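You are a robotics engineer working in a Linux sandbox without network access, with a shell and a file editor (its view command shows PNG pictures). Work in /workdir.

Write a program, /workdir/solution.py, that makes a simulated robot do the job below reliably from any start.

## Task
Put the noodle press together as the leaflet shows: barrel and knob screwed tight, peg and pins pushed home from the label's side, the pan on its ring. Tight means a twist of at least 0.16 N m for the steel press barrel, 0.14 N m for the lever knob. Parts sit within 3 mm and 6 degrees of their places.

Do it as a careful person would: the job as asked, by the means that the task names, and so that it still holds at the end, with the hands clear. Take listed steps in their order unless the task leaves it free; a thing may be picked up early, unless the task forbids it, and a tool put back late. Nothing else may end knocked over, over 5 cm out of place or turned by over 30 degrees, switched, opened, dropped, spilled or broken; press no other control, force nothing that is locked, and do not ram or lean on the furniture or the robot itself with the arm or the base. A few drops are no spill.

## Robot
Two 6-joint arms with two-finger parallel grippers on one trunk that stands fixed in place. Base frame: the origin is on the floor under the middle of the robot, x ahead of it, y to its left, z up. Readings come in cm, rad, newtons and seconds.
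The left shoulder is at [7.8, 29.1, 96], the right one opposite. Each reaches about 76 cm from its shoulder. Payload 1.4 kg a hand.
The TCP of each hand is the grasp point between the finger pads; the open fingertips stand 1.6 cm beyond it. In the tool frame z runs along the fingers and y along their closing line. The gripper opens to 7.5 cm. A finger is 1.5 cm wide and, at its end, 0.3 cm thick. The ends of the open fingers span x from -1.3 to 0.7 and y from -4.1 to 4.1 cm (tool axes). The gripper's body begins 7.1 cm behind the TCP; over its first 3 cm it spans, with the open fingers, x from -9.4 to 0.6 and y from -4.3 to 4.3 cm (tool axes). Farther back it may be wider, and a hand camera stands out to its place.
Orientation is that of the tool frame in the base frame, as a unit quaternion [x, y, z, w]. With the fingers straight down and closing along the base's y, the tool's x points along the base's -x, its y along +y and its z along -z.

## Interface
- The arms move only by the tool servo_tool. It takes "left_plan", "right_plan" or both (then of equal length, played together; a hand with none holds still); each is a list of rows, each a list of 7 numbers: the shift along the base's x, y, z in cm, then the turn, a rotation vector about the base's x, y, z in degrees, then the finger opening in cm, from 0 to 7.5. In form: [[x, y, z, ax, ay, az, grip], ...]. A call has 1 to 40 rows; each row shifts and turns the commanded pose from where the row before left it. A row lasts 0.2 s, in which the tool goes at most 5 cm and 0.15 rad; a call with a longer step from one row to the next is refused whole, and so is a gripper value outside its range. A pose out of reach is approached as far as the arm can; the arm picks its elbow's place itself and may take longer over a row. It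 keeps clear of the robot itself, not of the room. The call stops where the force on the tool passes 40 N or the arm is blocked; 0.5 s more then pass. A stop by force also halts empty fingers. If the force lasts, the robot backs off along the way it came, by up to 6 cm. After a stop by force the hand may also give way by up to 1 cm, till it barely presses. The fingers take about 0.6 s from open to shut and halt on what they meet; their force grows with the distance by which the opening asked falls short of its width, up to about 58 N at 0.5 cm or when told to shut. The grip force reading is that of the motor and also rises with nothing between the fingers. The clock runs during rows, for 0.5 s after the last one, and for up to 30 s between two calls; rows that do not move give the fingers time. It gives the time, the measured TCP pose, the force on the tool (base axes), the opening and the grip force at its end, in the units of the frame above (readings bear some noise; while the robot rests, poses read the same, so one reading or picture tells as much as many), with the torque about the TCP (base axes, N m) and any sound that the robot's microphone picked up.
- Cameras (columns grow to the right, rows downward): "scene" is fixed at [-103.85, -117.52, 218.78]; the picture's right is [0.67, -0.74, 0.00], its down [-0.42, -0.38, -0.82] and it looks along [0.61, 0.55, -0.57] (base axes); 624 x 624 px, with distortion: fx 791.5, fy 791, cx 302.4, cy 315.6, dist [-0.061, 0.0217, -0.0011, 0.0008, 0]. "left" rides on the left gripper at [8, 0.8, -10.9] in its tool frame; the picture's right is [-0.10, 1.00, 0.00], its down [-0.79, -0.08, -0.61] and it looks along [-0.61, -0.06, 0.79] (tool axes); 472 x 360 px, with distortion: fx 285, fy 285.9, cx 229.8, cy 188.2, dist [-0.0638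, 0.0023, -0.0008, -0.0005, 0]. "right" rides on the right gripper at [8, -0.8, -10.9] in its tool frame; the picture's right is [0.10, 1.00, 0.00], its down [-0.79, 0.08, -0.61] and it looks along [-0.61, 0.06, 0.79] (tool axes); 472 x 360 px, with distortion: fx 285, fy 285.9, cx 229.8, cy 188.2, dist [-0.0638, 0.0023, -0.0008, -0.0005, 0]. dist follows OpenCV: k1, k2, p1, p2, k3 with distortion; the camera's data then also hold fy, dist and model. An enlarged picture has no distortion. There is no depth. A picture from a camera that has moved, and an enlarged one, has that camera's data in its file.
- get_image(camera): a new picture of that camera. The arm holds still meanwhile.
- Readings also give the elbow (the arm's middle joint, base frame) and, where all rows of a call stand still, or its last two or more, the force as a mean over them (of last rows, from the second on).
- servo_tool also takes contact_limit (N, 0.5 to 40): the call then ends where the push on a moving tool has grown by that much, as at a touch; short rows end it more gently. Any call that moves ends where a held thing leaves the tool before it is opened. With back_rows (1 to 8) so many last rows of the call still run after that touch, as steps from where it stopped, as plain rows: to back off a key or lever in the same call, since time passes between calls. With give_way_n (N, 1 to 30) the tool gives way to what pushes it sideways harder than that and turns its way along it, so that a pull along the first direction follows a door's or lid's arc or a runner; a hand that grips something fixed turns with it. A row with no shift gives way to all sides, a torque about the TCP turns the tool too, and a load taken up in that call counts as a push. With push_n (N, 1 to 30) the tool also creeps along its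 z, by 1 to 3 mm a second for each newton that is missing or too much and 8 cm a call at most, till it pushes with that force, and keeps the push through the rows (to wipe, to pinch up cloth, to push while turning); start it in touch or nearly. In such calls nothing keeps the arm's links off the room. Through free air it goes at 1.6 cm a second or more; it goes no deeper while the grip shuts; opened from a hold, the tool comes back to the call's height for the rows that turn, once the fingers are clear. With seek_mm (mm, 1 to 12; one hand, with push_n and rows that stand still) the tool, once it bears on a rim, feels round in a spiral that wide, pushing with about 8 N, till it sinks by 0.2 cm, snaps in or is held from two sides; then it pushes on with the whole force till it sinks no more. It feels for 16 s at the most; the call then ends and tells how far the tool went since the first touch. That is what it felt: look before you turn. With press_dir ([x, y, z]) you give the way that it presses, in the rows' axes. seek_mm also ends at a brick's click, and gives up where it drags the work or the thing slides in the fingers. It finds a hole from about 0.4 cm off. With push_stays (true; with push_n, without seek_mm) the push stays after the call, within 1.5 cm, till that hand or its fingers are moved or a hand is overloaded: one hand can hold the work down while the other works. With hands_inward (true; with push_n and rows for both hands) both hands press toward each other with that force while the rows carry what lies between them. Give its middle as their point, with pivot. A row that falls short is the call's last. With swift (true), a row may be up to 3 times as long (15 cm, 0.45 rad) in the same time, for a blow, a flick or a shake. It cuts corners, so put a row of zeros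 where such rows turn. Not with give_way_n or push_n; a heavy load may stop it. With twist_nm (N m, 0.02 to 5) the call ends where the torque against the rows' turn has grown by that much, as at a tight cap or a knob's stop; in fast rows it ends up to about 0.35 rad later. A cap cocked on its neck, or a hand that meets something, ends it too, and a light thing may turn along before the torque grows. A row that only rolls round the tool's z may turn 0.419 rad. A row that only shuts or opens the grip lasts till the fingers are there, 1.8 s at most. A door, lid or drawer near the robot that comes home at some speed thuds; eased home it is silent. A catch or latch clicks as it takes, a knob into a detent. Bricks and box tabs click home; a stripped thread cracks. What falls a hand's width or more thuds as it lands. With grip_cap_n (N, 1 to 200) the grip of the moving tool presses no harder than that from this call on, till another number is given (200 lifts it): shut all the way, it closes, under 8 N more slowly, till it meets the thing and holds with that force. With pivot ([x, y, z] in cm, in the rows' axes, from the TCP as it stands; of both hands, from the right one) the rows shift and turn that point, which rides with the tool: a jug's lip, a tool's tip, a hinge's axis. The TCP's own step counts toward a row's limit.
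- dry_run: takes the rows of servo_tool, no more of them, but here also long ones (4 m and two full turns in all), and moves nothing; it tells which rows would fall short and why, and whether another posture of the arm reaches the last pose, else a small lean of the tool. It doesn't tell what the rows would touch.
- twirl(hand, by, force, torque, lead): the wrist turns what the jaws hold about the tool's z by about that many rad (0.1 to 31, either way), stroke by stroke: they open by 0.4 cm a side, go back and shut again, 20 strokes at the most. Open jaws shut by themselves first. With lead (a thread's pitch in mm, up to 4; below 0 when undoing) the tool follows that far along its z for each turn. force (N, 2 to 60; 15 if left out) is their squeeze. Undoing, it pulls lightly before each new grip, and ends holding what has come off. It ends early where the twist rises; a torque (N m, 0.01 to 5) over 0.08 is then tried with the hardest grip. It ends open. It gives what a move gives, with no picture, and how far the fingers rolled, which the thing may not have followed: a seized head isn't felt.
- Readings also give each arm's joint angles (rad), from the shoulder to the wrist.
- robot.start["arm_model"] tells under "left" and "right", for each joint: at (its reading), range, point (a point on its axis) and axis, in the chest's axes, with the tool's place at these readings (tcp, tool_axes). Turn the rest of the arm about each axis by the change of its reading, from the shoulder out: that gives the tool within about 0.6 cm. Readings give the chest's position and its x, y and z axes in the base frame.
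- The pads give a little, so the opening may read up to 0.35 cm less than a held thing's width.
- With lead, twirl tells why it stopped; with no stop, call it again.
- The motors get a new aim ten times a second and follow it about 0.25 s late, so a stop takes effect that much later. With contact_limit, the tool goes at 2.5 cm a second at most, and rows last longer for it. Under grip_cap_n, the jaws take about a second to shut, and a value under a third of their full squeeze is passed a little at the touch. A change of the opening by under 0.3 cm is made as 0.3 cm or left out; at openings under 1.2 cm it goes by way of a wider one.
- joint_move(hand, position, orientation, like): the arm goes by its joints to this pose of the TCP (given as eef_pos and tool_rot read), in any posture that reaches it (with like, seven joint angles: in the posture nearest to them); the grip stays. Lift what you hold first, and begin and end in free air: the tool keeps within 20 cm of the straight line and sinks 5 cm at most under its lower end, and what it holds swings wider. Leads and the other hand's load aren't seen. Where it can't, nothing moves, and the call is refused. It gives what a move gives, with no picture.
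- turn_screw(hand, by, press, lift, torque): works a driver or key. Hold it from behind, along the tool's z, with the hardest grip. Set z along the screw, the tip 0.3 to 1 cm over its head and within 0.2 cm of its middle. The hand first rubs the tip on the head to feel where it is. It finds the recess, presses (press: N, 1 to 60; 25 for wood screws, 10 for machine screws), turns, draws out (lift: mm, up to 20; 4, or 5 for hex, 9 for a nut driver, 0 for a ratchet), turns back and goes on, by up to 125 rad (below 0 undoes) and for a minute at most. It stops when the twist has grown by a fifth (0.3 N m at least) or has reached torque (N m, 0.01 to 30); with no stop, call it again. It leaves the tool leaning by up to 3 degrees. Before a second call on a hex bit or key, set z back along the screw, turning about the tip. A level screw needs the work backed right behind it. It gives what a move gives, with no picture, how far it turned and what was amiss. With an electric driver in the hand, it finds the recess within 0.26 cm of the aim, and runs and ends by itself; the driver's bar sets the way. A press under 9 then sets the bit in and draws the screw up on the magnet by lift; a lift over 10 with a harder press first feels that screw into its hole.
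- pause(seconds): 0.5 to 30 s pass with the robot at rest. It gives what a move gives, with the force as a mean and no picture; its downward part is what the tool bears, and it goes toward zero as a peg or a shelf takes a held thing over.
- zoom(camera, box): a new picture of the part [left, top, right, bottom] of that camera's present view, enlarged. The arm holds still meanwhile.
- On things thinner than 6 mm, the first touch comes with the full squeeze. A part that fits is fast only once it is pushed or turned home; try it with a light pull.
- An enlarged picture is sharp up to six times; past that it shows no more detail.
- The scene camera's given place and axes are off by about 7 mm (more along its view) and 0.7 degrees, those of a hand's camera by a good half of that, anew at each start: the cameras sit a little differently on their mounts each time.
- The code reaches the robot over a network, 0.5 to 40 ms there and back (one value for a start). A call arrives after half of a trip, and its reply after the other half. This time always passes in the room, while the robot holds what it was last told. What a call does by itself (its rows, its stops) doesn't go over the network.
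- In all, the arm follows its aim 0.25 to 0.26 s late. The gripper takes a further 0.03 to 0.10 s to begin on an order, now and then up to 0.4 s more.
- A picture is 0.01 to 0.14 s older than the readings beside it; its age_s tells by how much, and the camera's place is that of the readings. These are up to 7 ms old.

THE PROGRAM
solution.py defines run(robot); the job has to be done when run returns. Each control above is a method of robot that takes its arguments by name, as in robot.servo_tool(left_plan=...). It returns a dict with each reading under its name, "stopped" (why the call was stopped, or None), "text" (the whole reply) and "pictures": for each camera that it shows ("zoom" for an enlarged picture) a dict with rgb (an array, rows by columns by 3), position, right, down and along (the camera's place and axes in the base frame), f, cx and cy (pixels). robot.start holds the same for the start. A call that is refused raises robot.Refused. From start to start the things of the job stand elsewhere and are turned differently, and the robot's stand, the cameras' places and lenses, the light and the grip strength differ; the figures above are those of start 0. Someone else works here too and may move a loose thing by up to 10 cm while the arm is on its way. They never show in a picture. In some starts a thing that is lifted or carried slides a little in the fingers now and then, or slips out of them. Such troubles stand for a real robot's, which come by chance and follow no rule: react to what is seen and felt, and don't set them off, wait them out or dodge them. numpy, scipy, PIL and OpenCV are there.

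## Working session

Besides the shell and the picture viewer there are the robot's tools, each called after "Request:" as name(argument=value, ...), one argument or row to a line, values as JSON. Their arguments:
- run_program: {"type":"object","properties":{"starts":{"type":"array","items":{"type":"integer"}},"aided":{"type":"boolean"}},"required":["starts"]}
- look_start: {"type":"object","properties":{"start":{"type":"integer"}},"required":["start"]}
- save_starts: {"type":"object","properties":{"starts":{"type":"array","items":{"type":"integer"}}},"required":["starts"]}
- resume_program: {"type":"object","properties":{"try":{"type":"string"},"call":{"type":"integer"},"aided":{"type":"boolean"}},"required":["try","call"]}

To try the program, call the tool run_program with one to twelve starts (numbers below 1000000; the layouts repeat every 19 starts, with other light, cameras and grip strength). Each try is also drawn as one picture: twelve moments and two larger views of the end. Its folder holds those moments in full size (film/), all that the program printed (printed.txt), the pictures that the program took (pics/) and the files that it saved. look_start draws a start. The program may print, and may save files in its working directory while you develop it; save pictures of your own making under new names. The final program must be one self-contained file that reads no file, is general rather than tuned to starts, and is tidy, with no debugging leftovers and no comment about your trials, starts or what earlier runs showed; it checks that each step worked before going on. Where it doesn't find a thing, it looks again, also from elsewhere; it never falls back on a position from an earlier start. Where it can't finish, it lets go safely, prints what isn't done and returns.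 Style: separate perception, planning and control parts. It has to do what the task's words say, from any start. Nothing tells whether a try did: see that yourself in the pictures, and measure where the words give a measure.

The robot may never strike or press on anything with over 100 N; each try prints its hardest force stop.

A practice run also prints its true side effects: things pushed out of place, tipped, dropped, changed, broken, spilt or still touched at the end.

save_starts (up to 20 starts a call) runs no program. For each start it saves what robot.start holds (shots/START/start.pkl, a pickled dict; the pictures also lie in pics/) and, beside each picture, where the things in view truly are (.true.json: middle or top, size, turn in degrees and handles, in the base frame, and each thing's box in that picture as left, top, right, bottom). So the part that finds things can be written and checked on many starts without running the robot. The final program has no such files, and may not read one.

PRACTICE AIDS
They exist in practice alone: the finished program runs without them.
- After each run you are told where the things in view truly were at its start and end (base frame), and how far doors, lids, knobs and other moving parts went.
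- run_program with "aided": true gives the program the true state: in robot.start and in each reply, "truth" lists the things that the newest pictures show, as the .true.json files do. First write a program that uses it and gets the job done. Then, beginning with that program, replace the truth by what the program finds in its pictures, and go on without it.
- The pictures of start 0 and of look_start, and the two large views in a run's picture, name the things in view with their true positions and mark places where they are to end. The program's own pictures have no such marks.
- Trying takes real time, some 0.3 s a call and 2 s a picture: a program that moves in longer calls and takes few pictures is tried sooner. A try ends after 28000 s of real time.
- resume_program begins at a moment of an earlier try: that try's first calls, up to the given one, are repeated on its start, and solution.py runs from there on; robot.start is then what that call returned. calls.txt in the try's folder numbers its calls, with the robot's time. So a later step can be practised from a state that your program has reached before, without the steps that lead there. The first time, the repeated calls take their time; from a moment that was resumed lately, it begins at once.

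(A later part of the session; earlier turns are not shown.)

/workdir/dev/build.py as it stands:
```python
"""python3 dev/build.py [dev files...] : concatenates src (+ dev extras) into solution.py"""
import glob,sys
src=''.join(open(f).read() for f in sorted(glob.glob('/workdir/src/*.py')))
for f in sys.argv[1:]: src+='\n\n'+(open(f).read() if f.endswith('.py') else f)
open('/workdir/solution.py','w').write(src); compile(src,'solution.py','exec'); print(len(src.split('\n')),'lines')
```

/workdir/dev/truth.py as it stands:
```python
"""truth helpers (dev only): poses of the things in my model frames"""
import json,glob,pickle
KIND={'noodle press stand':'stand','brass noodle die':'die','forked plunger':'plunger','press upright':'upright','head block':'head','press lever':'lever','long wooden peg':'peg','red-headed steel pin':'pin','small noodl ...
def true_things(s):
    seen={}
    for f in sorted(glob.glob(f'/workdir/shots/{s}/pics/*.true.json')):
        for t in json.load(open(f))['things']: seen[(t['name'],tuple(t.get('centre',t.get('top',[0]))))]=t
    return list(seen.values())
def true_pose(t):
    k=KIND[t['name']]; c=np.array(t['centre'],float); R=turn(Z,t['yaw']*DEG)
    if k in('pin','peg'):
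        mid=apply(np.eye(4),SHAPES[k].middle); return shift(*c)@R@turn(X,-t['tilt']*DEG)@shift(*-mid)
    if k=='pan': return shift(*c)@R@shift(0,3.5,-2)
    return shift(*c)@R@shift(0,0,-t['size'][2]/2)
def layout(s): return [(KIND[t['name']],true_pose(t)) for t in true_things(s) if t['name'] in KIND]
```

```bash
cd /workdir && cat src/f_control.py src/d_room.py; cat dev/exp1.py dev/hooks.py dev/fakejob.py dev/fake.py dev/off.py dev/sum.sh
```

```text
# ======================================================================================
# Control
# ======================================================================================

STIFFNESS = np.array([80.0, 80.0, 80.0, 10.0, 10.0, 10.0])
DEAD_BAND = np.array([0.006, 0.020, 0.014, 0.016, 0.016, 0.011])
JOINT_SETS = np.array(list(itertools.product((0.0, 1.0), repeat=6)))[1:]


class Arm:
    """One arm's state. Each joint trails its aim by a bias and, either way, by its friction."""

    def __init__(self, hand, reply):
        self.hand, self.calibration = hand, Calibration(hand)
        self.bias, self.friction, self.heading = np.zeros(6), DEAD_BAND.copy(), np.zeros(6)
        self.grip, self.aim, self.pressing = 7.5, None, np.zeros(6)
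        self.held, self.held_width, self.weight = None, 0.0, 0.0
        self.tool_read = self.read = self.width = self.stance = None
        self.note(reply)
        self.camera = inv(forward(hand, self.read)) @ camera_pose(reply["pictures"][hand])

    def note(self, reply):
        hand = self.hand
        tool = frame(Rotation.from_quat(reply[hand + "_tool_rot"]).as_matrix(), reply[hand + "_eef_pos"])
        self.width, self.torque = reply[hand + "_grip_width"], np.array(reply[hand + "_torque"])
        self.force = np.array(reply.get(hand + "_mean force", reply[hand + "_contact_force"]))
        read, trust = np.delete(reply[hand + "_joint angles"], 2), np.repeat([0.07, 1.0], 3)
        slopes = jacobian(hand, read) * trust[:, None]
        miss = pose_error(forward(hand, read), tool) * trust
        self.read, self.tool_read = read + np.linalg.solve(slopes.T @ slopes + 0.7 * np.eye(6), slopes.T @ miss), tool
        if self.aim is None:
            self.aim = self.read.copy()
        self.stance = Stance(self.calibration, self.read, self.strain(), self.width)

    def strain(self):
        return np.clip(2 * (self.aim - self.read - self.bias) / self.friction, -1, 1)

    def joints(self):
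        return self.stance.joints()

    def tool(self):
        return self.calibration.forward(self.joints())

    def yield_to(self, q, force, torque=np.zeros(3), point=np.zeros(3)):
        """How far the aims have to lead for the tool to exert a force (N) and torque (N m)."""
        return jacobian(self.hand, q, point).T @ np.r_[np.asarray(force) / 100, torque] / STIFFNESS

    def wrench(self, force, point):
        """A force at a point on the tool, as a force and a torque about the TCP."""
        return np.r_[force, np.cross(self.tool()[:3, :3] @ point, force) / 100]

    def lead(self, q):
        """What the aims need beyond friction to keep the arm at q with its load."""
        if self.held is None:
            return self.bias
        middle = apply(self.held.local(), self.held.shape.middle)
        return self.bias + self.yield_to(q, self.weight * Z, point=middle)

    def aims_along(self, path, wrenches=np.zeros(6)):
        """Aims for rows of true joint angles and of wrenches; a joint that need not move keeps its aim."""
        aims, aim, reached = [], self.aim - self.pressing, self.joints()
        wrenches = np.broadcast_to(wrenches, np.shape(path))
        self.heading = np.zeros(6)
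        for i, q in enumerate(path):
            ahead = path[min(i + 2, len(path) - 1)] - reached
            moves = (np.abs(ahead) > 0.0012) | (self.heading * (q - reached) > 0)
            self.heading = np.where(moves, np.sign(np.where(np.abs(q - reached) > 0.002, q - reached, ahead)), self.heading)
            wanted = self.calibration.read_joints(q, self.heading) + self.lead(q) + self.friction * self.heading
            aim, reached = np.where(moves, wanted, aim), np.where(moves, q, reached)
            self.pressing = self.yield_to(q, wrenches[i, :3], wrenches[i, 3:]) if wrenches[i].any() else np.zeros(6)
            aims.append(aim + self.pressing)
        return np.array(aims)

    def learn(self, before):
        """After a move through free air, correct bias and friction by how far the joints trail."""
        trail = self.aim - self.read - self.lead(self.joints()) - self.friction * self.heading
        stuck = np.abs(self.read - before) < 0.0015
        trail = np.clip(trail + 0.002 * stuck * self.heading, -0.02, 0.02) * np.abs(self.heading)
        self.bias = np.clip(self.bias + 0.45 * trail, -3 * DEAD_BAND, 3 * DEAD_BAND)
        self.friction = np.clip(self.friction + 0.15 * trail * self.heading, 0.4 * DEAD_BAND, 2 * DEAD_BAND)

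    def rest_aim(self):
        return self.read + self.lead(self.joints())


def rows_between(a, b, grip):
    step = pose_error(a, b)
    count = int(max(norm(step[:3]) / 4.8, norm(step[3:]) / 0.145)) + 1
    return [[*map(float, step[:3] / count), *map(float, step[3:] / count / DEG), float(grip)]] * count


def paced(hand, corners, speed):
    """Joint angles for each row along a path that slows down at its corners."""
    path = []
    for a, b in zip(corners, corners[1:]):
        tools = forward(hand, np.linspace(a, b, 9))
        steps = np.array([pose_error(s, t) for s, t in zip(tools, tools[1:])])
        rows = max(8 * norm(steps[:, :3]).max() / 4.0, 8 * norm(steps[:, 3:]).max() / 0.125, np.abs(b - a).max() / 0.12)
        count = int(rows / speed + 2.5)
        pace = np.minimum(np.minimum(np.arange(count), np.arange(count)[::-1]) + 1, 3)
        path += list(a + np.outer(np.cumsum(pace) / pace.sum(), b - a))


class Rig:
    """The robot: both arms and the cameras."""

    def __init__(self, robot):
        self.robot = robot
        self.arms = {hand: Arm(hand, robot.start) for hand in HANDS}
        self.scene_mount = Unknown(spread6((0.8, 0.8, 1.5), 0.8))

    def other(self, arm):
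        return self.arms[HANDS[1 - HANDS.index(arm.hand)]]

    def note(self, reply):
        for arm in self.arms.values():
            arm.note(reply)

    def as_picture(self, data, camera):
        stances = {hand: arm.stance for hand, arm in self.arms.items()}
        if camera == "scene":
            return Picture(data, camera, stances, self.scene_mount)
        arm = self.arms[camera]
        return Picture(data, camera, stances, arm.calibration.mount, forward(camera, arm.read))

    def picture(self, camera, box=None):
        if box is None:
            reply, name = self.robot.get_image(camera=camera), camera
        else:
            reply, name = self.robot.zoom(camera=camera, box=[int(v) for v in box]), "zoom"
        return self.as_picture(reply["pictures"][name], camera)

    def play(self, aims, rest=0, **stops):
        """Send rows of joint aims to one arm or both. A stop raises Halted."""
        plans = {}
        for arm, joints in aims.items():
            joints = np.clip(np.vstack([arm.aim, joints]), JOINT_LOW + 0.005, JOINT_HIGH - 0.005)
            tools, arm.aim = forward(arm.hand, joints), joints[-1]
            plans[arm] = [row for a, b in zip(tools, tools[1:]) for row in rows_between(a, b, arm.grip)]
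        length = max(len(rows) for rows in plans.values()) + rest
        for arm, rows in plans.items():
            rows += [[0.0] * 6 + [float(arm.grip)]] * (length - len(rows))
        for i in range(0, length, 40):
            reply = self.robot.servo_tool(**{arm.hand + "_plan": rows[i:i + 40] for arm, rows in plans.items()}, **stops)
            self.note(reply)
            if reply["stopped"]:
                for arm in plans:
                    arm.aim, arm.pressing = arm.read.copy(), np.zeros(6)
                raise Halted(str(reply["stopped"]))

    def follow(self, paths, free=True):
        """Move along rows of true joint angles; free says that nothing is being touched."""
        before = {arm: arm.read for arm in paths}
        self.play({arm: arm.aims_along(path) for arm, path in paths.items()}, rest=int(free))
        for arm in paths if free else ():
            arm.learn(before[arm])

    def travel(self, arm, corners):
        self.follow({arm: paced(arm.hand, corners, 0.75 if arm.held else 1.0)})

    def line(self, arm, targets, pace=1.2):
        """True joint angles along straight lines of the tool, at most pace cm a row."""
        tools = [arm.tool()]
        for target in targets:
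            step = pose_error(tools[-1], target)
            count = int(max(norm(step[:3]), 15 * norm(step[3:])) / pace + 1.5)
            t = np.arange(1, count + 1) / count
            tools += [blend(tools[-1], target, share) for share in 0.6 * t + 0.2 * (1 - np.cos(np.pi * t))]
        path = arm.calibration.inverse(np.array(tools[1:]))
        if np.isnan(path).any():
            raise Stuck("out of the %s arm's reach" % arm.hand)
        return path

    def glide(self, arm, *targets, pace=1.2, free=True):
        self.follow({arm: self.line(arm, targets, pace)}, free)

    def settle(self, arm, target, point=np.zeros(3), within=0.1, angle=1.0, axis=Z, along=0.15, tries=8):
        """Bring a point on the tool to its target by nudging the joints that help most."""
        scale = np.eye(6) / np.repeat([within, angle * DEG], 3)
        scale[:3, :3] += np.outer(axis, axis) * (1 / along - 1 / within)
        for attempt in range(tries + 1):
            miss = scale @ pose_error(arm.tool(), target, point)
            if norm(miss) < 1 + 0.07 * attempt or attempt == tries:
                return norm(miss)
            slopes = scale @ jacobian(arm.hand, arm.joints(), point) * JOINT_SETS[:, None]
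            steps = np.linalg.pinv(slopes) @ miss
            jerks = (0.0025 + 0.0015 * (steps * arm.strain() <= 0)) * JOINT_SETS
            expected = norm(miss - (slopes @ steps[..., None])[..., 0]) ** 2 + ((slopes * jerks[:, None]) ** 2).sum((1, 2))
            expected += 3 * (np.abs(steps) < 0.0015).sum(1, where=JOINT_SETS > 0)
            goal = arm.joints() + steps[expected.argmin()]
            self.follow({arm: np.linspace(arm.joints(), goal, 2 + int(np.abs(steps[expected.argmin()]).max() / 0.03))[1:]})

    def press(self, moves, **stops):
        """Move along rows of true joint angles against something that takes the given wrenches."""
        self.play({arm: arm.aims_along(path, wrenches) for arm, (path, wrenches) in moves.items()}, rest=1, **stops)

    def set_grip(self, arm, width):
        arm.grip = width
        self.play({arm: [arm.aim]})
        if width > 0 and abs(arm.width - width) > 0.4:
            self.play({arm: [arm.aim]}, rest=2)

    def relax(self, *arms):
        """Take the aims back to where the arms are, so that they press on nothing."""
        self.play({arm: np.linspace(arm.aim, arm.rest_aim(), 3 + int(np.abs(arm.aim - arm.read).max() / 0.05))[1:]
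                   for arm in arms})
        for arm in arms:
            arm.pressing = np.zeros(6)


# ======================================================================================
# Perception 3: what is believed about the bench
# ======================================================================================

FIXTURES = ("leaflet", "block", "rest")
INVENTORY = ("leaflet", "pan", "lever", "block", "rest", "upright", "upright", "plunger", "head", "die", "knob",
             "peg", "pin", "pin", "barrel")

# The space that things may fill as long as their places are not known.
UNSEEN = (Shape().box(0, 100, -100, 100, 60, 95.5, edges=False).box(64, 100, -100, 100, 60, 103, edges=False)
          .box(74, 100, -100, 100, 60, 180, edges=False))
WALL = Shape().box(0, 30, -120, 120, 60, 200, edges=False)
REACH_AREA = np.array([(x, y) for x in np.arange(15, 80, 2.5) for y in np.arange(-60, 86, 2.5)])


class Room:
    """The things whose places are known, and the kinds of those that are missing."""

    def __init__(self):
        self.bodies, self.seated, self.stand = [], {}, None
        self.missing, self.last_seen = list(INVENTORY), []
        self.obstacles, self.top = [], True
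        self.bench = self.off_bench = np.zeros((0, 2))

    def loose(self):
        return [b for b in self.bodies if b.carrier is None and b is not self.stand and b.kind not in FIXTURES]

    def solids(self, but=()):
        """Shapes, poses and extra berths of all that stands still."""
        found = list(self.obstacles)
        for body in self.bodies:
            if body not in but and (body.carrier is None or body.carrier is self.stand):
                free = body.carrier is None and body is not self.stand
                found.append((body.shape, body.pose(), free * (0.6 if body.kind == "upright" else 0.2)))
        return found

    def map_bench(self, top):
        """Take over the cells of the bench's top; a wall may stand behind its far edge."""
        cells = np.argwhere(np.ones(CELLS, bool)[::3, ::3]) * 3
        inside, rim = (cv2.morphologyEx(top.astype(np.uint8), op, np.ones((7, 7)))[tuple(cells.T)] > 0
                       for op in (cv2.MORPH_ERODE, cv2.MORPH_GRADIENT))
        self.top, self.bench, self.off_bench = top, CORNER + CELL * cells[inside], CORNER + CELL * cells[rim]
        self.obstacles = [(WALL, shift(self.bench[:, 0].max(), 0, 0), 0.0)]

    def lose(self, body):
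        self.last_seen.append(body.middle())
        self.missing.append(body.kind)
        if body is not self.stand:
            self.bodies.remove(body)

    def check(self, pictures):
        """Give up the belief in things on the bench whose places show the bare bench."""
        for body in [b for b in self.bodies if b.carrier is None and b.kind not in self.missing]:
            shares = np.array([colour_agreement(p, body, self.bodies) for p in pictures])
            if shares[:, 2].sum() > 150 and shares[:, 2] @ (shares[:, 1] - shares[:, 0]) > 0.15 * shares[:, 2].sum():
                stand_on_bench(body, body.pose(), on_top(0.5, 3))
                if fit([p for p, share in zip(pictures, shares) if share[2] > 30], [body], self.bodies)[body][0] < 0.42:
                    self.lose(body)

    def seek(self, pictures, upset):
        """Look for the missing things in the pictures; upset things may lie on any side."""
        if "stand" in self.missing:
            others = [b for b in self.bodies if b.carrier is None and b is not self.stand]
            found, _ = Finder(pictures, others, self.top).find("stand", [np.eye(4)], 3)
            if found is None:
                return
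            stand_on_bench(self.stand, found.pose(), on_top(0.3, 2))
            self.missing.remove("stand")
        finder = Finder(pictures, self.bodies, self.top)
        for kind in sorted(self.missing, key=INVENTORY.index):
            found, _ = finder.find(kind, rest_poses(kind)[:None if upset else 1], lean=2.0 if upset else 0.1)
            if found is not None:
                finder.accept(found)
                self.bodies.append(found)
                self.missing.remove(kind)
        if not self.missing:
            self.last_seen = []
def run(robot):
    robot=Spy(robot)
    try:
        if robot.start['time']>0: job=auto_restore(robot); upgrade(job)
        else:
            job=Job(robot); job.take_stock()
            say([(b.kind,place_of(b.pose()).round(2)) for b in job.room.bodies],job.room.missing)
            checkpoint(job,'cal')
        if not job.room.seated: job.persist(job.place_stand); checkpoint(job,'stand')
        for step in STEPS:
            if step.name not in job.room.seated: job.persist(job.install,step); checkpoint(job,step.name)
    except Exception as e: say(traceback.format_exc()); print(repr(e))
    print('END',DEV['calls'],len(job.room.seated))
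def upgrade(job):
    for a in job.arms.values():
        if not hasattr(a,'pressing'): a.pressing=np.zeros(6)
    job.planner.unrest=0.0
# ---- dev hooks
import pickle, time, json, traceback, os
np.set_printoptions(precision=2, suppress=True, linewidth=200)
exec(open('/workdir/dev/truth.py').read())
DEV=dict(n=0,calls=0,t0=time.time(),truth={})
def say(*w):
    with open(DEV.get('log','log.txt'),'a') as f: print('[%d]'%DEV['calls'],*[(round(x,2) if isinstance(x,float) else x) for x in w],file=f)
def draw(pic,bodies,im=None,col=(0,255,255),k=1,others=None):
    im=cv2.resize(pic.rgb,None,fx=k,fy=k,interpolation=cv2.INTER_CUBIC) if im is None else im
    for b in bodies:
        v=pic.view_of(b); P,n=outline(pic,b.shape,v,[o for o in (others or bodies) if o is not b],300)
        for u in pic.project(apply(v,P)): cv2.circle(im,tuple(np.round(((u+.5)*k-.5)*16).astype(int)),8,col,-1,cv2.LINE_AA,4)
    return im
_fit=fit
def fit(pictures,targets,bodies,*a,**k):
    r=_fit(pictures,targets,bodies,*a,**k)
    if not pictures or __import__('sys')._getframe(1).f_code.co_name=='find': return r
    ims=[draw(p,targets,others=bodies) for p in pictures[:3]]; H=max(i.shape[0] for i in ims)
    cv2.imwrite('fit_%04d_%s.jpg'%(DEV['calls'],targets[-1].kind),np.hstack([np.pad(i,((0,H-i.shape[0]),(0,0),(0,0))) for i in ims])[...,::-1],[1,92])
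    return r
class Spy:
    def __init__(s,robot): s._r=robot; s.start=robot.start; s.Refused=robot.Refused
    def __getattr__(s,name):
        f=getattr(s._r,name)
        def g(**k):
            DEV['calls']+=1; r=f(**k); DEV['last']=r
            snd=[l for l in r['text'].split('\n') if any(w in l.lower() for w in('sound','heard','microph','reach'))]
            if snd or r.get('stopped'): say('!!',snd,r.get('stopped'))
            return r
        return g
def truth_room(job,things,noise=1.0):
    rng=np.random.default_rng(0); room=job.room; room.bodies.clear(); room.missing=[]
    for t in things:
        if t['name'] not in KIND: continue
        b=Body(KIND[t['name']],np.eye(4),np.ones(6)); stand_on_bench(b,moved(true_pose(t),noise*np.r_[rng.normal(size=2)*.2,0]),on_top(.3,2)); room.bodies.append(b)
        if b.kind=='stand': room.stand=b
    g=np.array([(x,y) for x in np.arange(10,90,1.5) for y in np.arange(-60,90,1.5)]); ins=(g[:,0]>21)&(g[:,0]<73)&(g[:,1]>-42)&(g[:,1]<72)
    room.bench,room.off_bench=g[ins],g[~ins]
class _P(pickle.Pickler):
    def persistent_id(s,o):
        if isinstance(o,Spy): return 'robot'
        if isinstance(o,type) and o.__name__ in globals() and globals()[o.__name__] is o and o.__module__==Job.__module__: return 'class:'+o.__name__
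        for k,v in SHAPES.items():
            if o is v: return 'shape:'+k
    def reducer_override(s,o):
        if type(o).__module__==Job.__module__ and not isinstance(o,type): return object.__new__,(type(o),),o.__dict__
        return NotImplemented
def checkpoint(job,name):
    job.planner.known_grasps={}
    with open('ck_%s.pkl'%name.replace(' ','_'),'wb') as f: _P(f).dump((DEV['calls'],job))
    say('CHECKPOINT',name,'real %.0f s'%(time.time()-DEV['t0']))
def restore(robot,path):
    class U(pickle.Unpickler):
        def persistent_load(s,p): return robot if p=='robot' else globals()[p[6:]] if p[0]=='c' else SHAPES[p[6:]]
    DEV['calls'],job=U(open(path,'rb')).load(); return job
def snap(job,name,cams=('left','right')):
    ims=[job.rig.picture(c) for c in cams]
    cv2.imwrite('snap_%04d_%s.jpg'%(DEV['calls'],name.replace(' ','_')),np.hstack([p.rgb for p in ims])[...,::-1],[1,92])
def in_stand(job,v): return job.room.stand.pose()[:3,:3].T@v
def log_push(job,arm,goal,inward,depths,tip=np.zeros(3)):
    for d in depths:
        job.rig.glide(arm,moved(goal,d*inward),pace=0.4,free=False)
        e=pose_error(goal,arm.tool(),tip); say('aim %+.1f'%d,'at',in_stand(job,e[:3]),'deg',in_stand(job,e[3:])/DEG,'F',in_stand(job,arm.force),'w',arm.width)

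_play=Rig.play
def _logged(s,aims,*a,**k):
    pre={m:(m.aim.copy(),m.read.copy(),m.bias.copy(),m.friction.copy()) for m in aims}
    try: return _play(s,aims,*a,**k)
    finally:
        with open('moves.pkl','ab') as f:
            for m,(a0,r0,b,fr) in pre.items(): pickle.dump(dict(call=DEV['calls'],hand=m.hand,who=[x.name for x in traceback.extract_stack()[-5:-1]],aim0=a0,read0=r0,aims=np.array(aims[m]),read=m.read.copy(),bias=b,friction=fr,pressing=m.pressing.copy(),held=m.held and m.held.kind,force=m.force,torque=m.torque,width=m.width),f)
Rig.play=_logged

def auto_restore(robot):
    """the newest checkpoint whose arms stand as robot.start has them"""
    for f in sorted(glob.glob('/workdir/runs/*/ck_*.pkl'),reverse=True):
        if f.split('/')[3]<'017': break
        try: job=restore(robot,f)
        except Exception: continue
        if all(norm(job.arms[h].tool_read[:3,3]-robot.start[h+'_eef_pos'])<0.06 for h in HANDS): say('resumed',f); DEV['last']=robot.start; return job
    raise RuntimeError('no checkpoint')

def truth_log(job,kinds,cam='scene'):
    job.rig.robot.get_image(camera=cam); T=DEV['last'].get('truth') or []
    T=T['things'] if isinstance(T,dict) else T
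    st=[t for t in T if KIND.get(t['name'])=='stand']
    if not st: return say('truth: no stand',[t['name'] for t in T])
    S=true_pose(st[0]); out=[]
    for t in T:
        if KIND.get(t['name']) in kinds:
            P=inv(S)@true_pose(t)
            if norm(P[:2,3])<25: out+=[KIND[t['name']],P[:3,3],'yaw %.0f tilt %s'%(yaw_of(P)/DEG,t.get('tilt'))]
    say('TRUTH stand',st[0]['centre'],st[0]['yaw'],st[0].get('tilt'),*out)
import sys,time
exec(open('/workdir/dev/off.py').read()); exec(open('/workdir/dev/fake.py').read())
LOG=[]
def say(*w):
    if w[0] in('relay','pull','fetch','TROUBLE','line up'): LOG.append(w)
def fit_held(p,b,bs): return .9
Room.check=lambda s,p:None
def checkpoint(*a): pass
Job.screw=lambda s,arm,step,like:s.rig.glide(arm,s.way(step,arm.held,like)[-1])
def _in(s,arm,step,like,firm=0):
    if step.kind in DRIVEN: s.back_up(arm,step,like)
    s.rig.glide(arm,s.way(step,arm.held,like)[-1])
    if step.kind in DRIVEN: o=s.rig.other(arm); s.rig.glide(o,moved(o.tool(),4*s.room.stand.pose()[:3,:3]@step.inward))
    return 0.0
Job.push_in=Job.drive=_in
class Pic:
    def __init__(s): pass
for s in map(int,sys.argv[1:]):
    robot,job=fake_job(s); LOG.clear(); t0=time.time(); rng=np.random.default_rng(s)
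    for a in job.arms.values(): a.calibration.offsets.value=rng.normal(size=6)*1.5*DEG
    job.rig.note(robot.reply())
    try:
        for step in STEPS: job.persist(job.install,step,tries=3)
        res='OK'
    except Exception as e: res='FAIL %s %r'%(step.name,e)+('' if isinstance(e,Stuck) else traceback.format_exc())
    print(s,res,'%.0fs'%(time.time()-t0),'calls',robot.calls,'sim %.0f'%robot.time,' '.join('%s%s%s'%(w[1][:4],'!' if w[-1] else '','?' if w[-2]>25 else '') if w[0]=='relay' else 'PULL-'+w[1] if w[0]=='pull' else '[%s]'%w[1] if w[0]=='TROUBLE' else '|' if w[0]=='fetch' else '' for w in LOG).replace('  ',' '),flush=True)
"""offline stand-in for the robot: ideal motion, no pictures; perception is patched out"""
class FakeRobot:
    Refused=RuntimeError
    def __init__(s,start):
        s.start=start; s.T={h:frame(Rotation.from_quat(start[h+'_tool_rot']).as_matrix(),start[h+'_eef_pos']) for h in HANDS}; s.w={h:7.5 for h in HANDS}; s.time=0; s.hold={}; s.calls=0; s.pics=0
    def reply(s):
        r=dict(stopped=None,text='')
        for h in HANDS:
            T=s.T[h]; q=inverse(h,T); assert np.isfinite(q).all()
            r.update({h+'_tool_rot':Rotation.from_matrix(T[:3,:3]).as_quat(),h+'_eef_pos':T[:3,3].copy(),h+'_grip_width':s.w[h],h+'_torque':np.zeros(3),h+'_contact_force':np.zeros(3),h+'_joint angles':np.insert(q,2,0)})
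        return r
    def servo_tool(s,**k):
        s.calls+=1
        for h in HANDS:
            rows=k.get(h+'_plan',[]); assert len(rows)<=40
            for r in rows:
                assert norm(np.array(r[:3]))<=5 and norm(np.array(r[3:6]))*DEG<=.15 and 0<=r[6]<=7.5,r
                T=s.T[h]; s.T[h]=frame(cv2.Rodrigues(np.array(r[3:6])*DEG)[0]@T[:3,:3],T[:3,3]+r[:3]); s.w[h]=max(r[6],s.hold.get(h,0))
        s.time+=.5+.2*max(len(k.get(h+'_plan',[])) for h in HANDS)
        return s.reply()
def fake_job(s,start=None):
    global DEAD_BAND,WEIGHTS
    DEAD_BAND=np.full(6,1e-6); WEIGHTS={}
    robot=FakeRobot(pickle.load(open(f'/workdir/shots/{s}/start.pkl','rb'))); job=Job(robot); truth_room(job,true_things(s),0)
    def pic(*a,**k): robot.pics+=1
    job.rig.picture=pic; grip=job.grip; let=job.let_go
    def g(t): robot.hold[t.arm.hand]=t.width; grip(t)
    def l(arm,*a,**k): let(arm,*a,**k); robot.hold[arm.hand]=0
    job.grip=g; job.let_go=l
    return robot,job
def fit(pictures,targets,bodies,*a,**k): return {b:(.9,100) for b in targets}
Arm.learn=lambda s,b:None
"""offline: exec the sources + hooks; ck(path) restores a checkpoint"""
import glob as _g
for _f in sorted(_g.glob('/workdir/src/*.py')): exec(compile(open(_f).read(),_f,'exec'))
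exec(open('/workdir/dev/hooks.py').read()); DEV['log']='/dev/stdout'; Rig.play=_play; fit=_fit
def ck(run,name): return restore(None,'/workdir/runs/%s/ck_%s.pkl'%(run,name))
def plan_map(job,extra=(),k=7):
    """top view: x up, y left"""
    im=np.full((90*k,150*k,3),255,np.uint8); P=lambda p:np.round(np.c_[(90-p[:,1])*k,(100-p[:,0])*k]).astype(np.int32)
    for p in P(job.room.off_bench): cv2.circle(im,tuple(p),1,(150,150,150),-1)
    for b in job.room.bodies:
        for h in b.shape.hulls: cv2.polylines(im,[cv2.convexHull(P(apply(b.pose(),h)))],True,(0,0,200) if b.kind in FIXTURES else (0,0,0))
    for pl in extra: cv2.polylines(im,[P(apply(on_bench(*pl),at_height(oblong(-15,15,-7.5,7.5),0)))],True,(0,160,0))
    return im
#!/bin/bash
# short summary of a batch: dev/sum.sh 023
for d in /workdir/runs/$1_start*; do echo "== $(basename $d): $(grep CHECKPOINT $d/log.txt | sed 's/\[\([0-9]*\)\] CHECKPOINT \(.*\) real.*/\2@\1/' | tail -${2:-3} | tr '\n' ',')"; grep -E "TROUBLE|SLID|heard|^[A-Za-z.<>_]*(Error|Stuck|Halted|Refused)" $d/log.txt | cut -c1-${4:-150} | head -${3:-12}; done
```

```bash
cd /workdir && sed -n 300,442p src/e_plan.py
```

```text
    feet = np.array([apply(pose, at_height(oblong(-15, 15, -7.5, 7.5), 0)) for pose in poses])
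    forces = 1.0 * unit(np.gradient(feet, axis=0) * (1, 1, 0) + 1e-9)
    return np.hstack([forces.sum(1), np.cross(feet - points[:, None], forces).sum(1) * (0, 0, 0.01)])


class Transfer:
    """Which arm takes a part and how; spot is set where it only goes to another place on the bench."""

    def __init__(self, body, arm, grasp, width, cost, spot=None):
        self.body, self.arm, self.grasp, self.width, self.cost, self.spot = body, arm, grasp, width, cost, spot


class Planner:
    def __init__(self, room, arms):
        self.room, self.arms = room, arms
        self.random = np.random.default_rng(0)
        self.known_grasps = {}
        self.unrest = 0.0

    def partner(self, arm):
        return self.arms[HANDS[1 - HANDS.index(arm.hand)]]

    def space(self, arm, width, but=(), other=None, load=False, unseen=True):
        """The other arm is taken to be at the given joint angles; if there are none, parked."""
        partner = self.partner(arm)
        riding = hand_balls(partner.width)
        if partner.held:
            skin = apply(partner.held.local(), partner.held.shape.skin)
            riding = np.vstack([riding, np.c_[skin, np.full(len(skin), 0.5)]])
        centres, radii = partner.calibration.balls(np.reshape(PARKED if other is None else other, (-1, 6)), riding)
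        balls = centres.reshape(-1, 3), np.tile(radii, len(centres))
        carried = apply(arm.held.local(), arm.held.shape.skin) if load and arm.held else None
        unknown = [(UNSEEN, np.eye(4), 0.0)] if self.room.missing and unseen else []
        return Space(arm, self.room.solids(but) + [(TRUNK, np.eye(4), 0.0)] + unknown, balls, width, carried)

    def path(self, arm, goal, other):
        """A path with as wide a berth as can be had; a load gets more, as it may slide in the fingers."""
        space = self.space(arm, max(arm.width, arm.grip), other=other, load=True)
        for margin in (3.5, FREE) if arm.held else (FREE,):
            try:
                return find_path(space, arm.joints(), goal, margin, tries=120)
            except Stuck:
                pass
        return find_path(space, arm.joints(), goal, margin=1.2)

    def view(self, arm, points, distances=(15, 30), shun=(), but=(), other=None, lowest=12, roam=False):
        """Joint angles from which the arm's camera sees the points, across the shunned directions."""
        n, target = 8000, points.mean(0)
        rise, side = self.random.uniform(lowest, 80, n) * DEG, self.random.uniform(0, 2 * np.pi, n)
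        out = np.c_[np.cos(rise) * np.cos(side), np.cos(rise) * np.sin(side), np.sin(rise)]
        distance = self.random.uniform(*distances, n)
        bearing = self.random.uniform((-0.25, -0.36, 1), (0.25, -0.2, 1), (n, 3))
        cameras = np.tile(np.eye(4), (n, 1, 1))
        cameras[:, :3, :3] = basis(-out, self.random.normal(size=(n, 3))) @ np.swapaxes(basis(bearing, X), 1, 2)
        cameras[:, :3, 3] = target + distance[:, None] * out
        space = self.space(arm, arm.width, other=other)
        q = space.joints(cameras @ inv(arm.camera))
        costs = distance / 30 + 0.25 * np.abs(q - arm.joints()).max(1) + sum(1.5 * (out @ u) ** 2 for u in shun)
        if roam:
            costs -= 0.6 * np.minimum(np.abs(q - arm.joints())[:, 3:], 1.3).sum(1)
        order = np.flatnonzero(space.room(q) > 0.1)
        solids = [(b.shape, b.pose()) for b in self.room.bodies if b not in but and not isinstance(b.carrier, Arm)]
        costs[order] += 3 * np.mean([hidden_from(point, cameras[order, :3, 3], solids, [space.other])
                                     for point in points[::len(points) // 8 + 1]], 0)
        order = order[np.argsort(costs[order])]
        for batch in np.array_split(order, len(order) // 100 + 1):
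            free = batch[space.gaps(q[batch]) > FREE + 0.4]
            if len(free):
                return q[free[0]]
        raise Stuck("no view for the %s camera" % arm.hand)

    def survey(self, arm, points, count):
        """Joint angles of views that together show points on the bench from several sides."""
        space = self.space(arm, 0)
        q = self.random.uniform((-0.7, -0.6, 0.6, -1.3, 0.6, -1.7), (1.2, 1.0, 2.3, 1.4, 2.5, 1.7), (40000, 6))
        cameras = arm.calibration.forward(q) @ arm.camera
        q = q[(cameras[:, 2, 2] < -0.6) & (cameras[:, 2, 3] > BENCH + 24) & (cameras[:, 2, 3] < BENCH + 52)][:2500]
        q = q[space.gaps(q) > FREE + 0.4][:700]
        cameras = arm.calibration.forward(q) @ arm.camera
        rays = points - cameras[:, None, :3, 3]
        ranges = norm(rays)
        rays /= ranges[..., None]
        u, v, w = np.moveaxis(rays @ cameras[:, :3, :3], -1, 0)
        worth = (np.abs(u) < 0.74 * w) & (v > -0.58 * w) & (v < 0.3 * w) & (np.abs(u) > 0.7 * (v + 0.16 * w))
        worth = worth * np.clip(45 / ranges, 0, 1) ** 2 * np.clip(-2.5 * rays[..., 2] - 0.9, 0, 1)
        chosen, novelty = [], np.ones(worth.shape)
        for _ in range(count):
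            i = (worth * novelty).sum(1).argmax()
            novelty *= 1 - worth[i] * (0.45 + 0.55 * np.exp(-norm(rays - rays[i]) ** 2 / 0.15))
            chosen.append(q[i])
        tour = [arm.joints()]
        while chosen:
            tour.append(chosen.pop(int(norm(np.array(chosen) - tour[-1]).argmin())))
        return tour[1:]

    def grasps(self, kind, pose, bold=False):
        down = np.round(-pose[2, :3] * 4) / 4
        key = (kind, bold, *down)
        if key not in self.known_grasps:
            self.known_grasps[key] = Grasps(kind, -Z if down[2] < -0.9 else -pose[2, :3], bold)
        return self.known_grasps[key]

    def costs(self, arm, ways, widths, but=(), snug=False, leeway=0.0):
        """Costs of ways for open fingers; snug fingers are open by just enough to let go."""
        costs = np.full(len(ways), np.inf)
        for width in set(widths):
            space = self.space(arm, width + 0.7 if snug else opening(width), but)
            costs[widths == width] = way_costs(space, ways[widths == width], leeway=leeway)
        return costs

    def pick_costs(self, arm, body, grasps, leeway=0.0):
        costs = grasps.costs + self.unrest * self.random.random(len(grasps.costs))
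        return costs + self.costs(arm, bench_ways(body.pose() @ grasps.poses), grasps.widths, [body], leeway=leeway)

    def seat_costs(self, arm, step, body, poses, widths, stand, leeway=0.0):
        """Costs of taking a part into the press, for each grasp and each of the part's like turns."""
        held = (SYMMETRY[step.kind][None] @ poses[:, None]).reshape(-1, 4, 4)
        ways = (stand @ step.route)[None] @ held[:, None]
        ways = np.concatenate([ways, backed(ways[:, -1:], 3.5)], 1)
        costs = self.costs(arm, ways, np.repeat(widths, len(SYMMETRY[step.kind])), [body], True, leeway)
        if step.kind in SCREWED:
            costs += np.nan_to_num(2 - SIDE[arm.hand] * arm.calibration.inverse(ways[:, 1])[:, 5])
        return costs.reshape(len(poses), -1)

    def roll_range(self, arm, tool, width, but):
        """How far the tool can roll back and on about its own z."""
        angles, space = np.arange(-45, 46) * 0.1, self.space(arm, width, but)
        q = space.joints(np.array([tool @ turn(Z, a) for a in angles]))
        good = space.room(q) > 0.1
        good[good] = space.gaps(q[good]) > FINE
        good[1:] &= np.abs(np.diff(np.nan_to_num(q), axis=0)).max(1) < 0.5
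        return -0.1 * np.cumprod(good[44::-1]).sum(), 0.1 * np.cumprod(good[46:]).sum()

    def backing(self, arm, step, other):
        """A tool pose with the fingertips on the far face, either side of a pin, and their point of touch."""
        stand, options = self.room.stand.pose(), []
        face, width, spins = BACKINGS[step.name]
        far = shift(step.seat[0, 3], face, step.seat[2, 3])
        for spin, tilt in itertools.product(np.array(spins) * DEG, np.arange(-50, 51, 10) * DEG):
            touch = np.array([0.8 * np.clip(-6 * tilt, -1, 1), 0, 1.6])
            options.append((stand @ far @ turn(Y, spin) @ turn(X, np.pi / 2) @ turn(Y, tilt) @ shift(*-touch), touch))
        tools, inward = np.array([tool for tool, _ in options]), stand[:3, :3] @ step.inward
        space = self.space(arm, width, other=other)
```

```bash
cd /workdir && python3 dev/build.py dev/hooks.py dev/exp1.py && ls runs | tail -20
```

```text
2690 lines
018_start7
019_start7
020_start7
021_start7
022_start0
022_start1
022_start12
022_start14
022_start16
022_start17
022_start3
022_start9
023_start1
023_start12
023_start14
023_start16
023_start3
023_start9
024_start12
025_start3
```

Request:
resume_program(
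  try="025_start3",
  call=604,
)

```text
start 3: the program ran to its end; ended at 1878 s after 375 calls; force stops 0; side effects: none; picture: runs/026_start3/film.png
truly, at the start (base frame, cm): noodle press stand middle [55.5, 28.0, 83.9], turned -90.0 degrees; brass noodle die middle [36.5, 18.5, 75.2], turned -77.0 degrees; forked plunger middle [68.1, 19.8, 79.0], turned 118.0 degrees; press upright middle [69.3, 3.5, 82.5], turned -97.0 degrees; press upright middle [31.9, 8.1, 82.5], turned 28.0 degrees; head block middle [54.7, -10.1, 74.9], turned -9.0 degrees; press lever middle [43.8, 26.5, 75.3], turned -84.0 degrees; long wooden peg middle [46.8, -6.8, 74.6], turned 14.0 degrees; red-headed steel pin middle [39.0, 0.0, 75.6], turned -90.0 degrees; red-headed steel pin middle [32.6, -10.9, 74.6], turned -98.0 degrees; small noodle pan middle [48.6, 65.1, 76.0], turned 111.0 degrees; steel press barrel middle [38.1, 50.5, 76.5], turned 31.0 degrees; lever knob middle [40.3, -13.6, 75.7], turned -7.0 degrees; pin rest middle [39.5, 0.0, 75.0], turned -90.0 degrees; slotted block middle [57.0, 3.0, 75.3], turned -90.0 degrees
truly, at the end (base frame, cm): noodle press stand middle [42.4, 24.1, 83.9], turned -162.0 degrees; brass noodle die middle [38.6, 22.9, 85.9], turned -102.0 degrees; forked plunger middle [38.6, 22.9, 90.0], turned -163.0 degrees; press upright middle [50.8, 28.8, 91.0], turned -162.0 degrees; press upright middle [52.0, 25.4, 91.0], turned 18.0 degrees; head block middle [51.4, 27.1, 98.4], turned 18.0 degrees; press lever middle [39.3, 23.2, 93.8], turned -162.0 degrees; long wooden peg middle [51.2, 27.7, 84.0], turned -162.0 degrees; red-headed steel pin middle [38.6, 22.8, 93.7], turned -162.0 degrees; red-headed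 steel pin middle [51.2, 27.8, 93.8], turned -162.0 degrees; small noodle pan middle [37.4, 26.5, 77.6], turned -165.0 degrees; steel press barrel middle [38.6, 22.9, 89.0], turned 140.0 degrees; pin rest middle [39.5, 0.0, 75.0], turned -90.0 degrees; slotted block middle [57.0, 3.0, 75.3], turned -90.0 degrees
END 979 12
```

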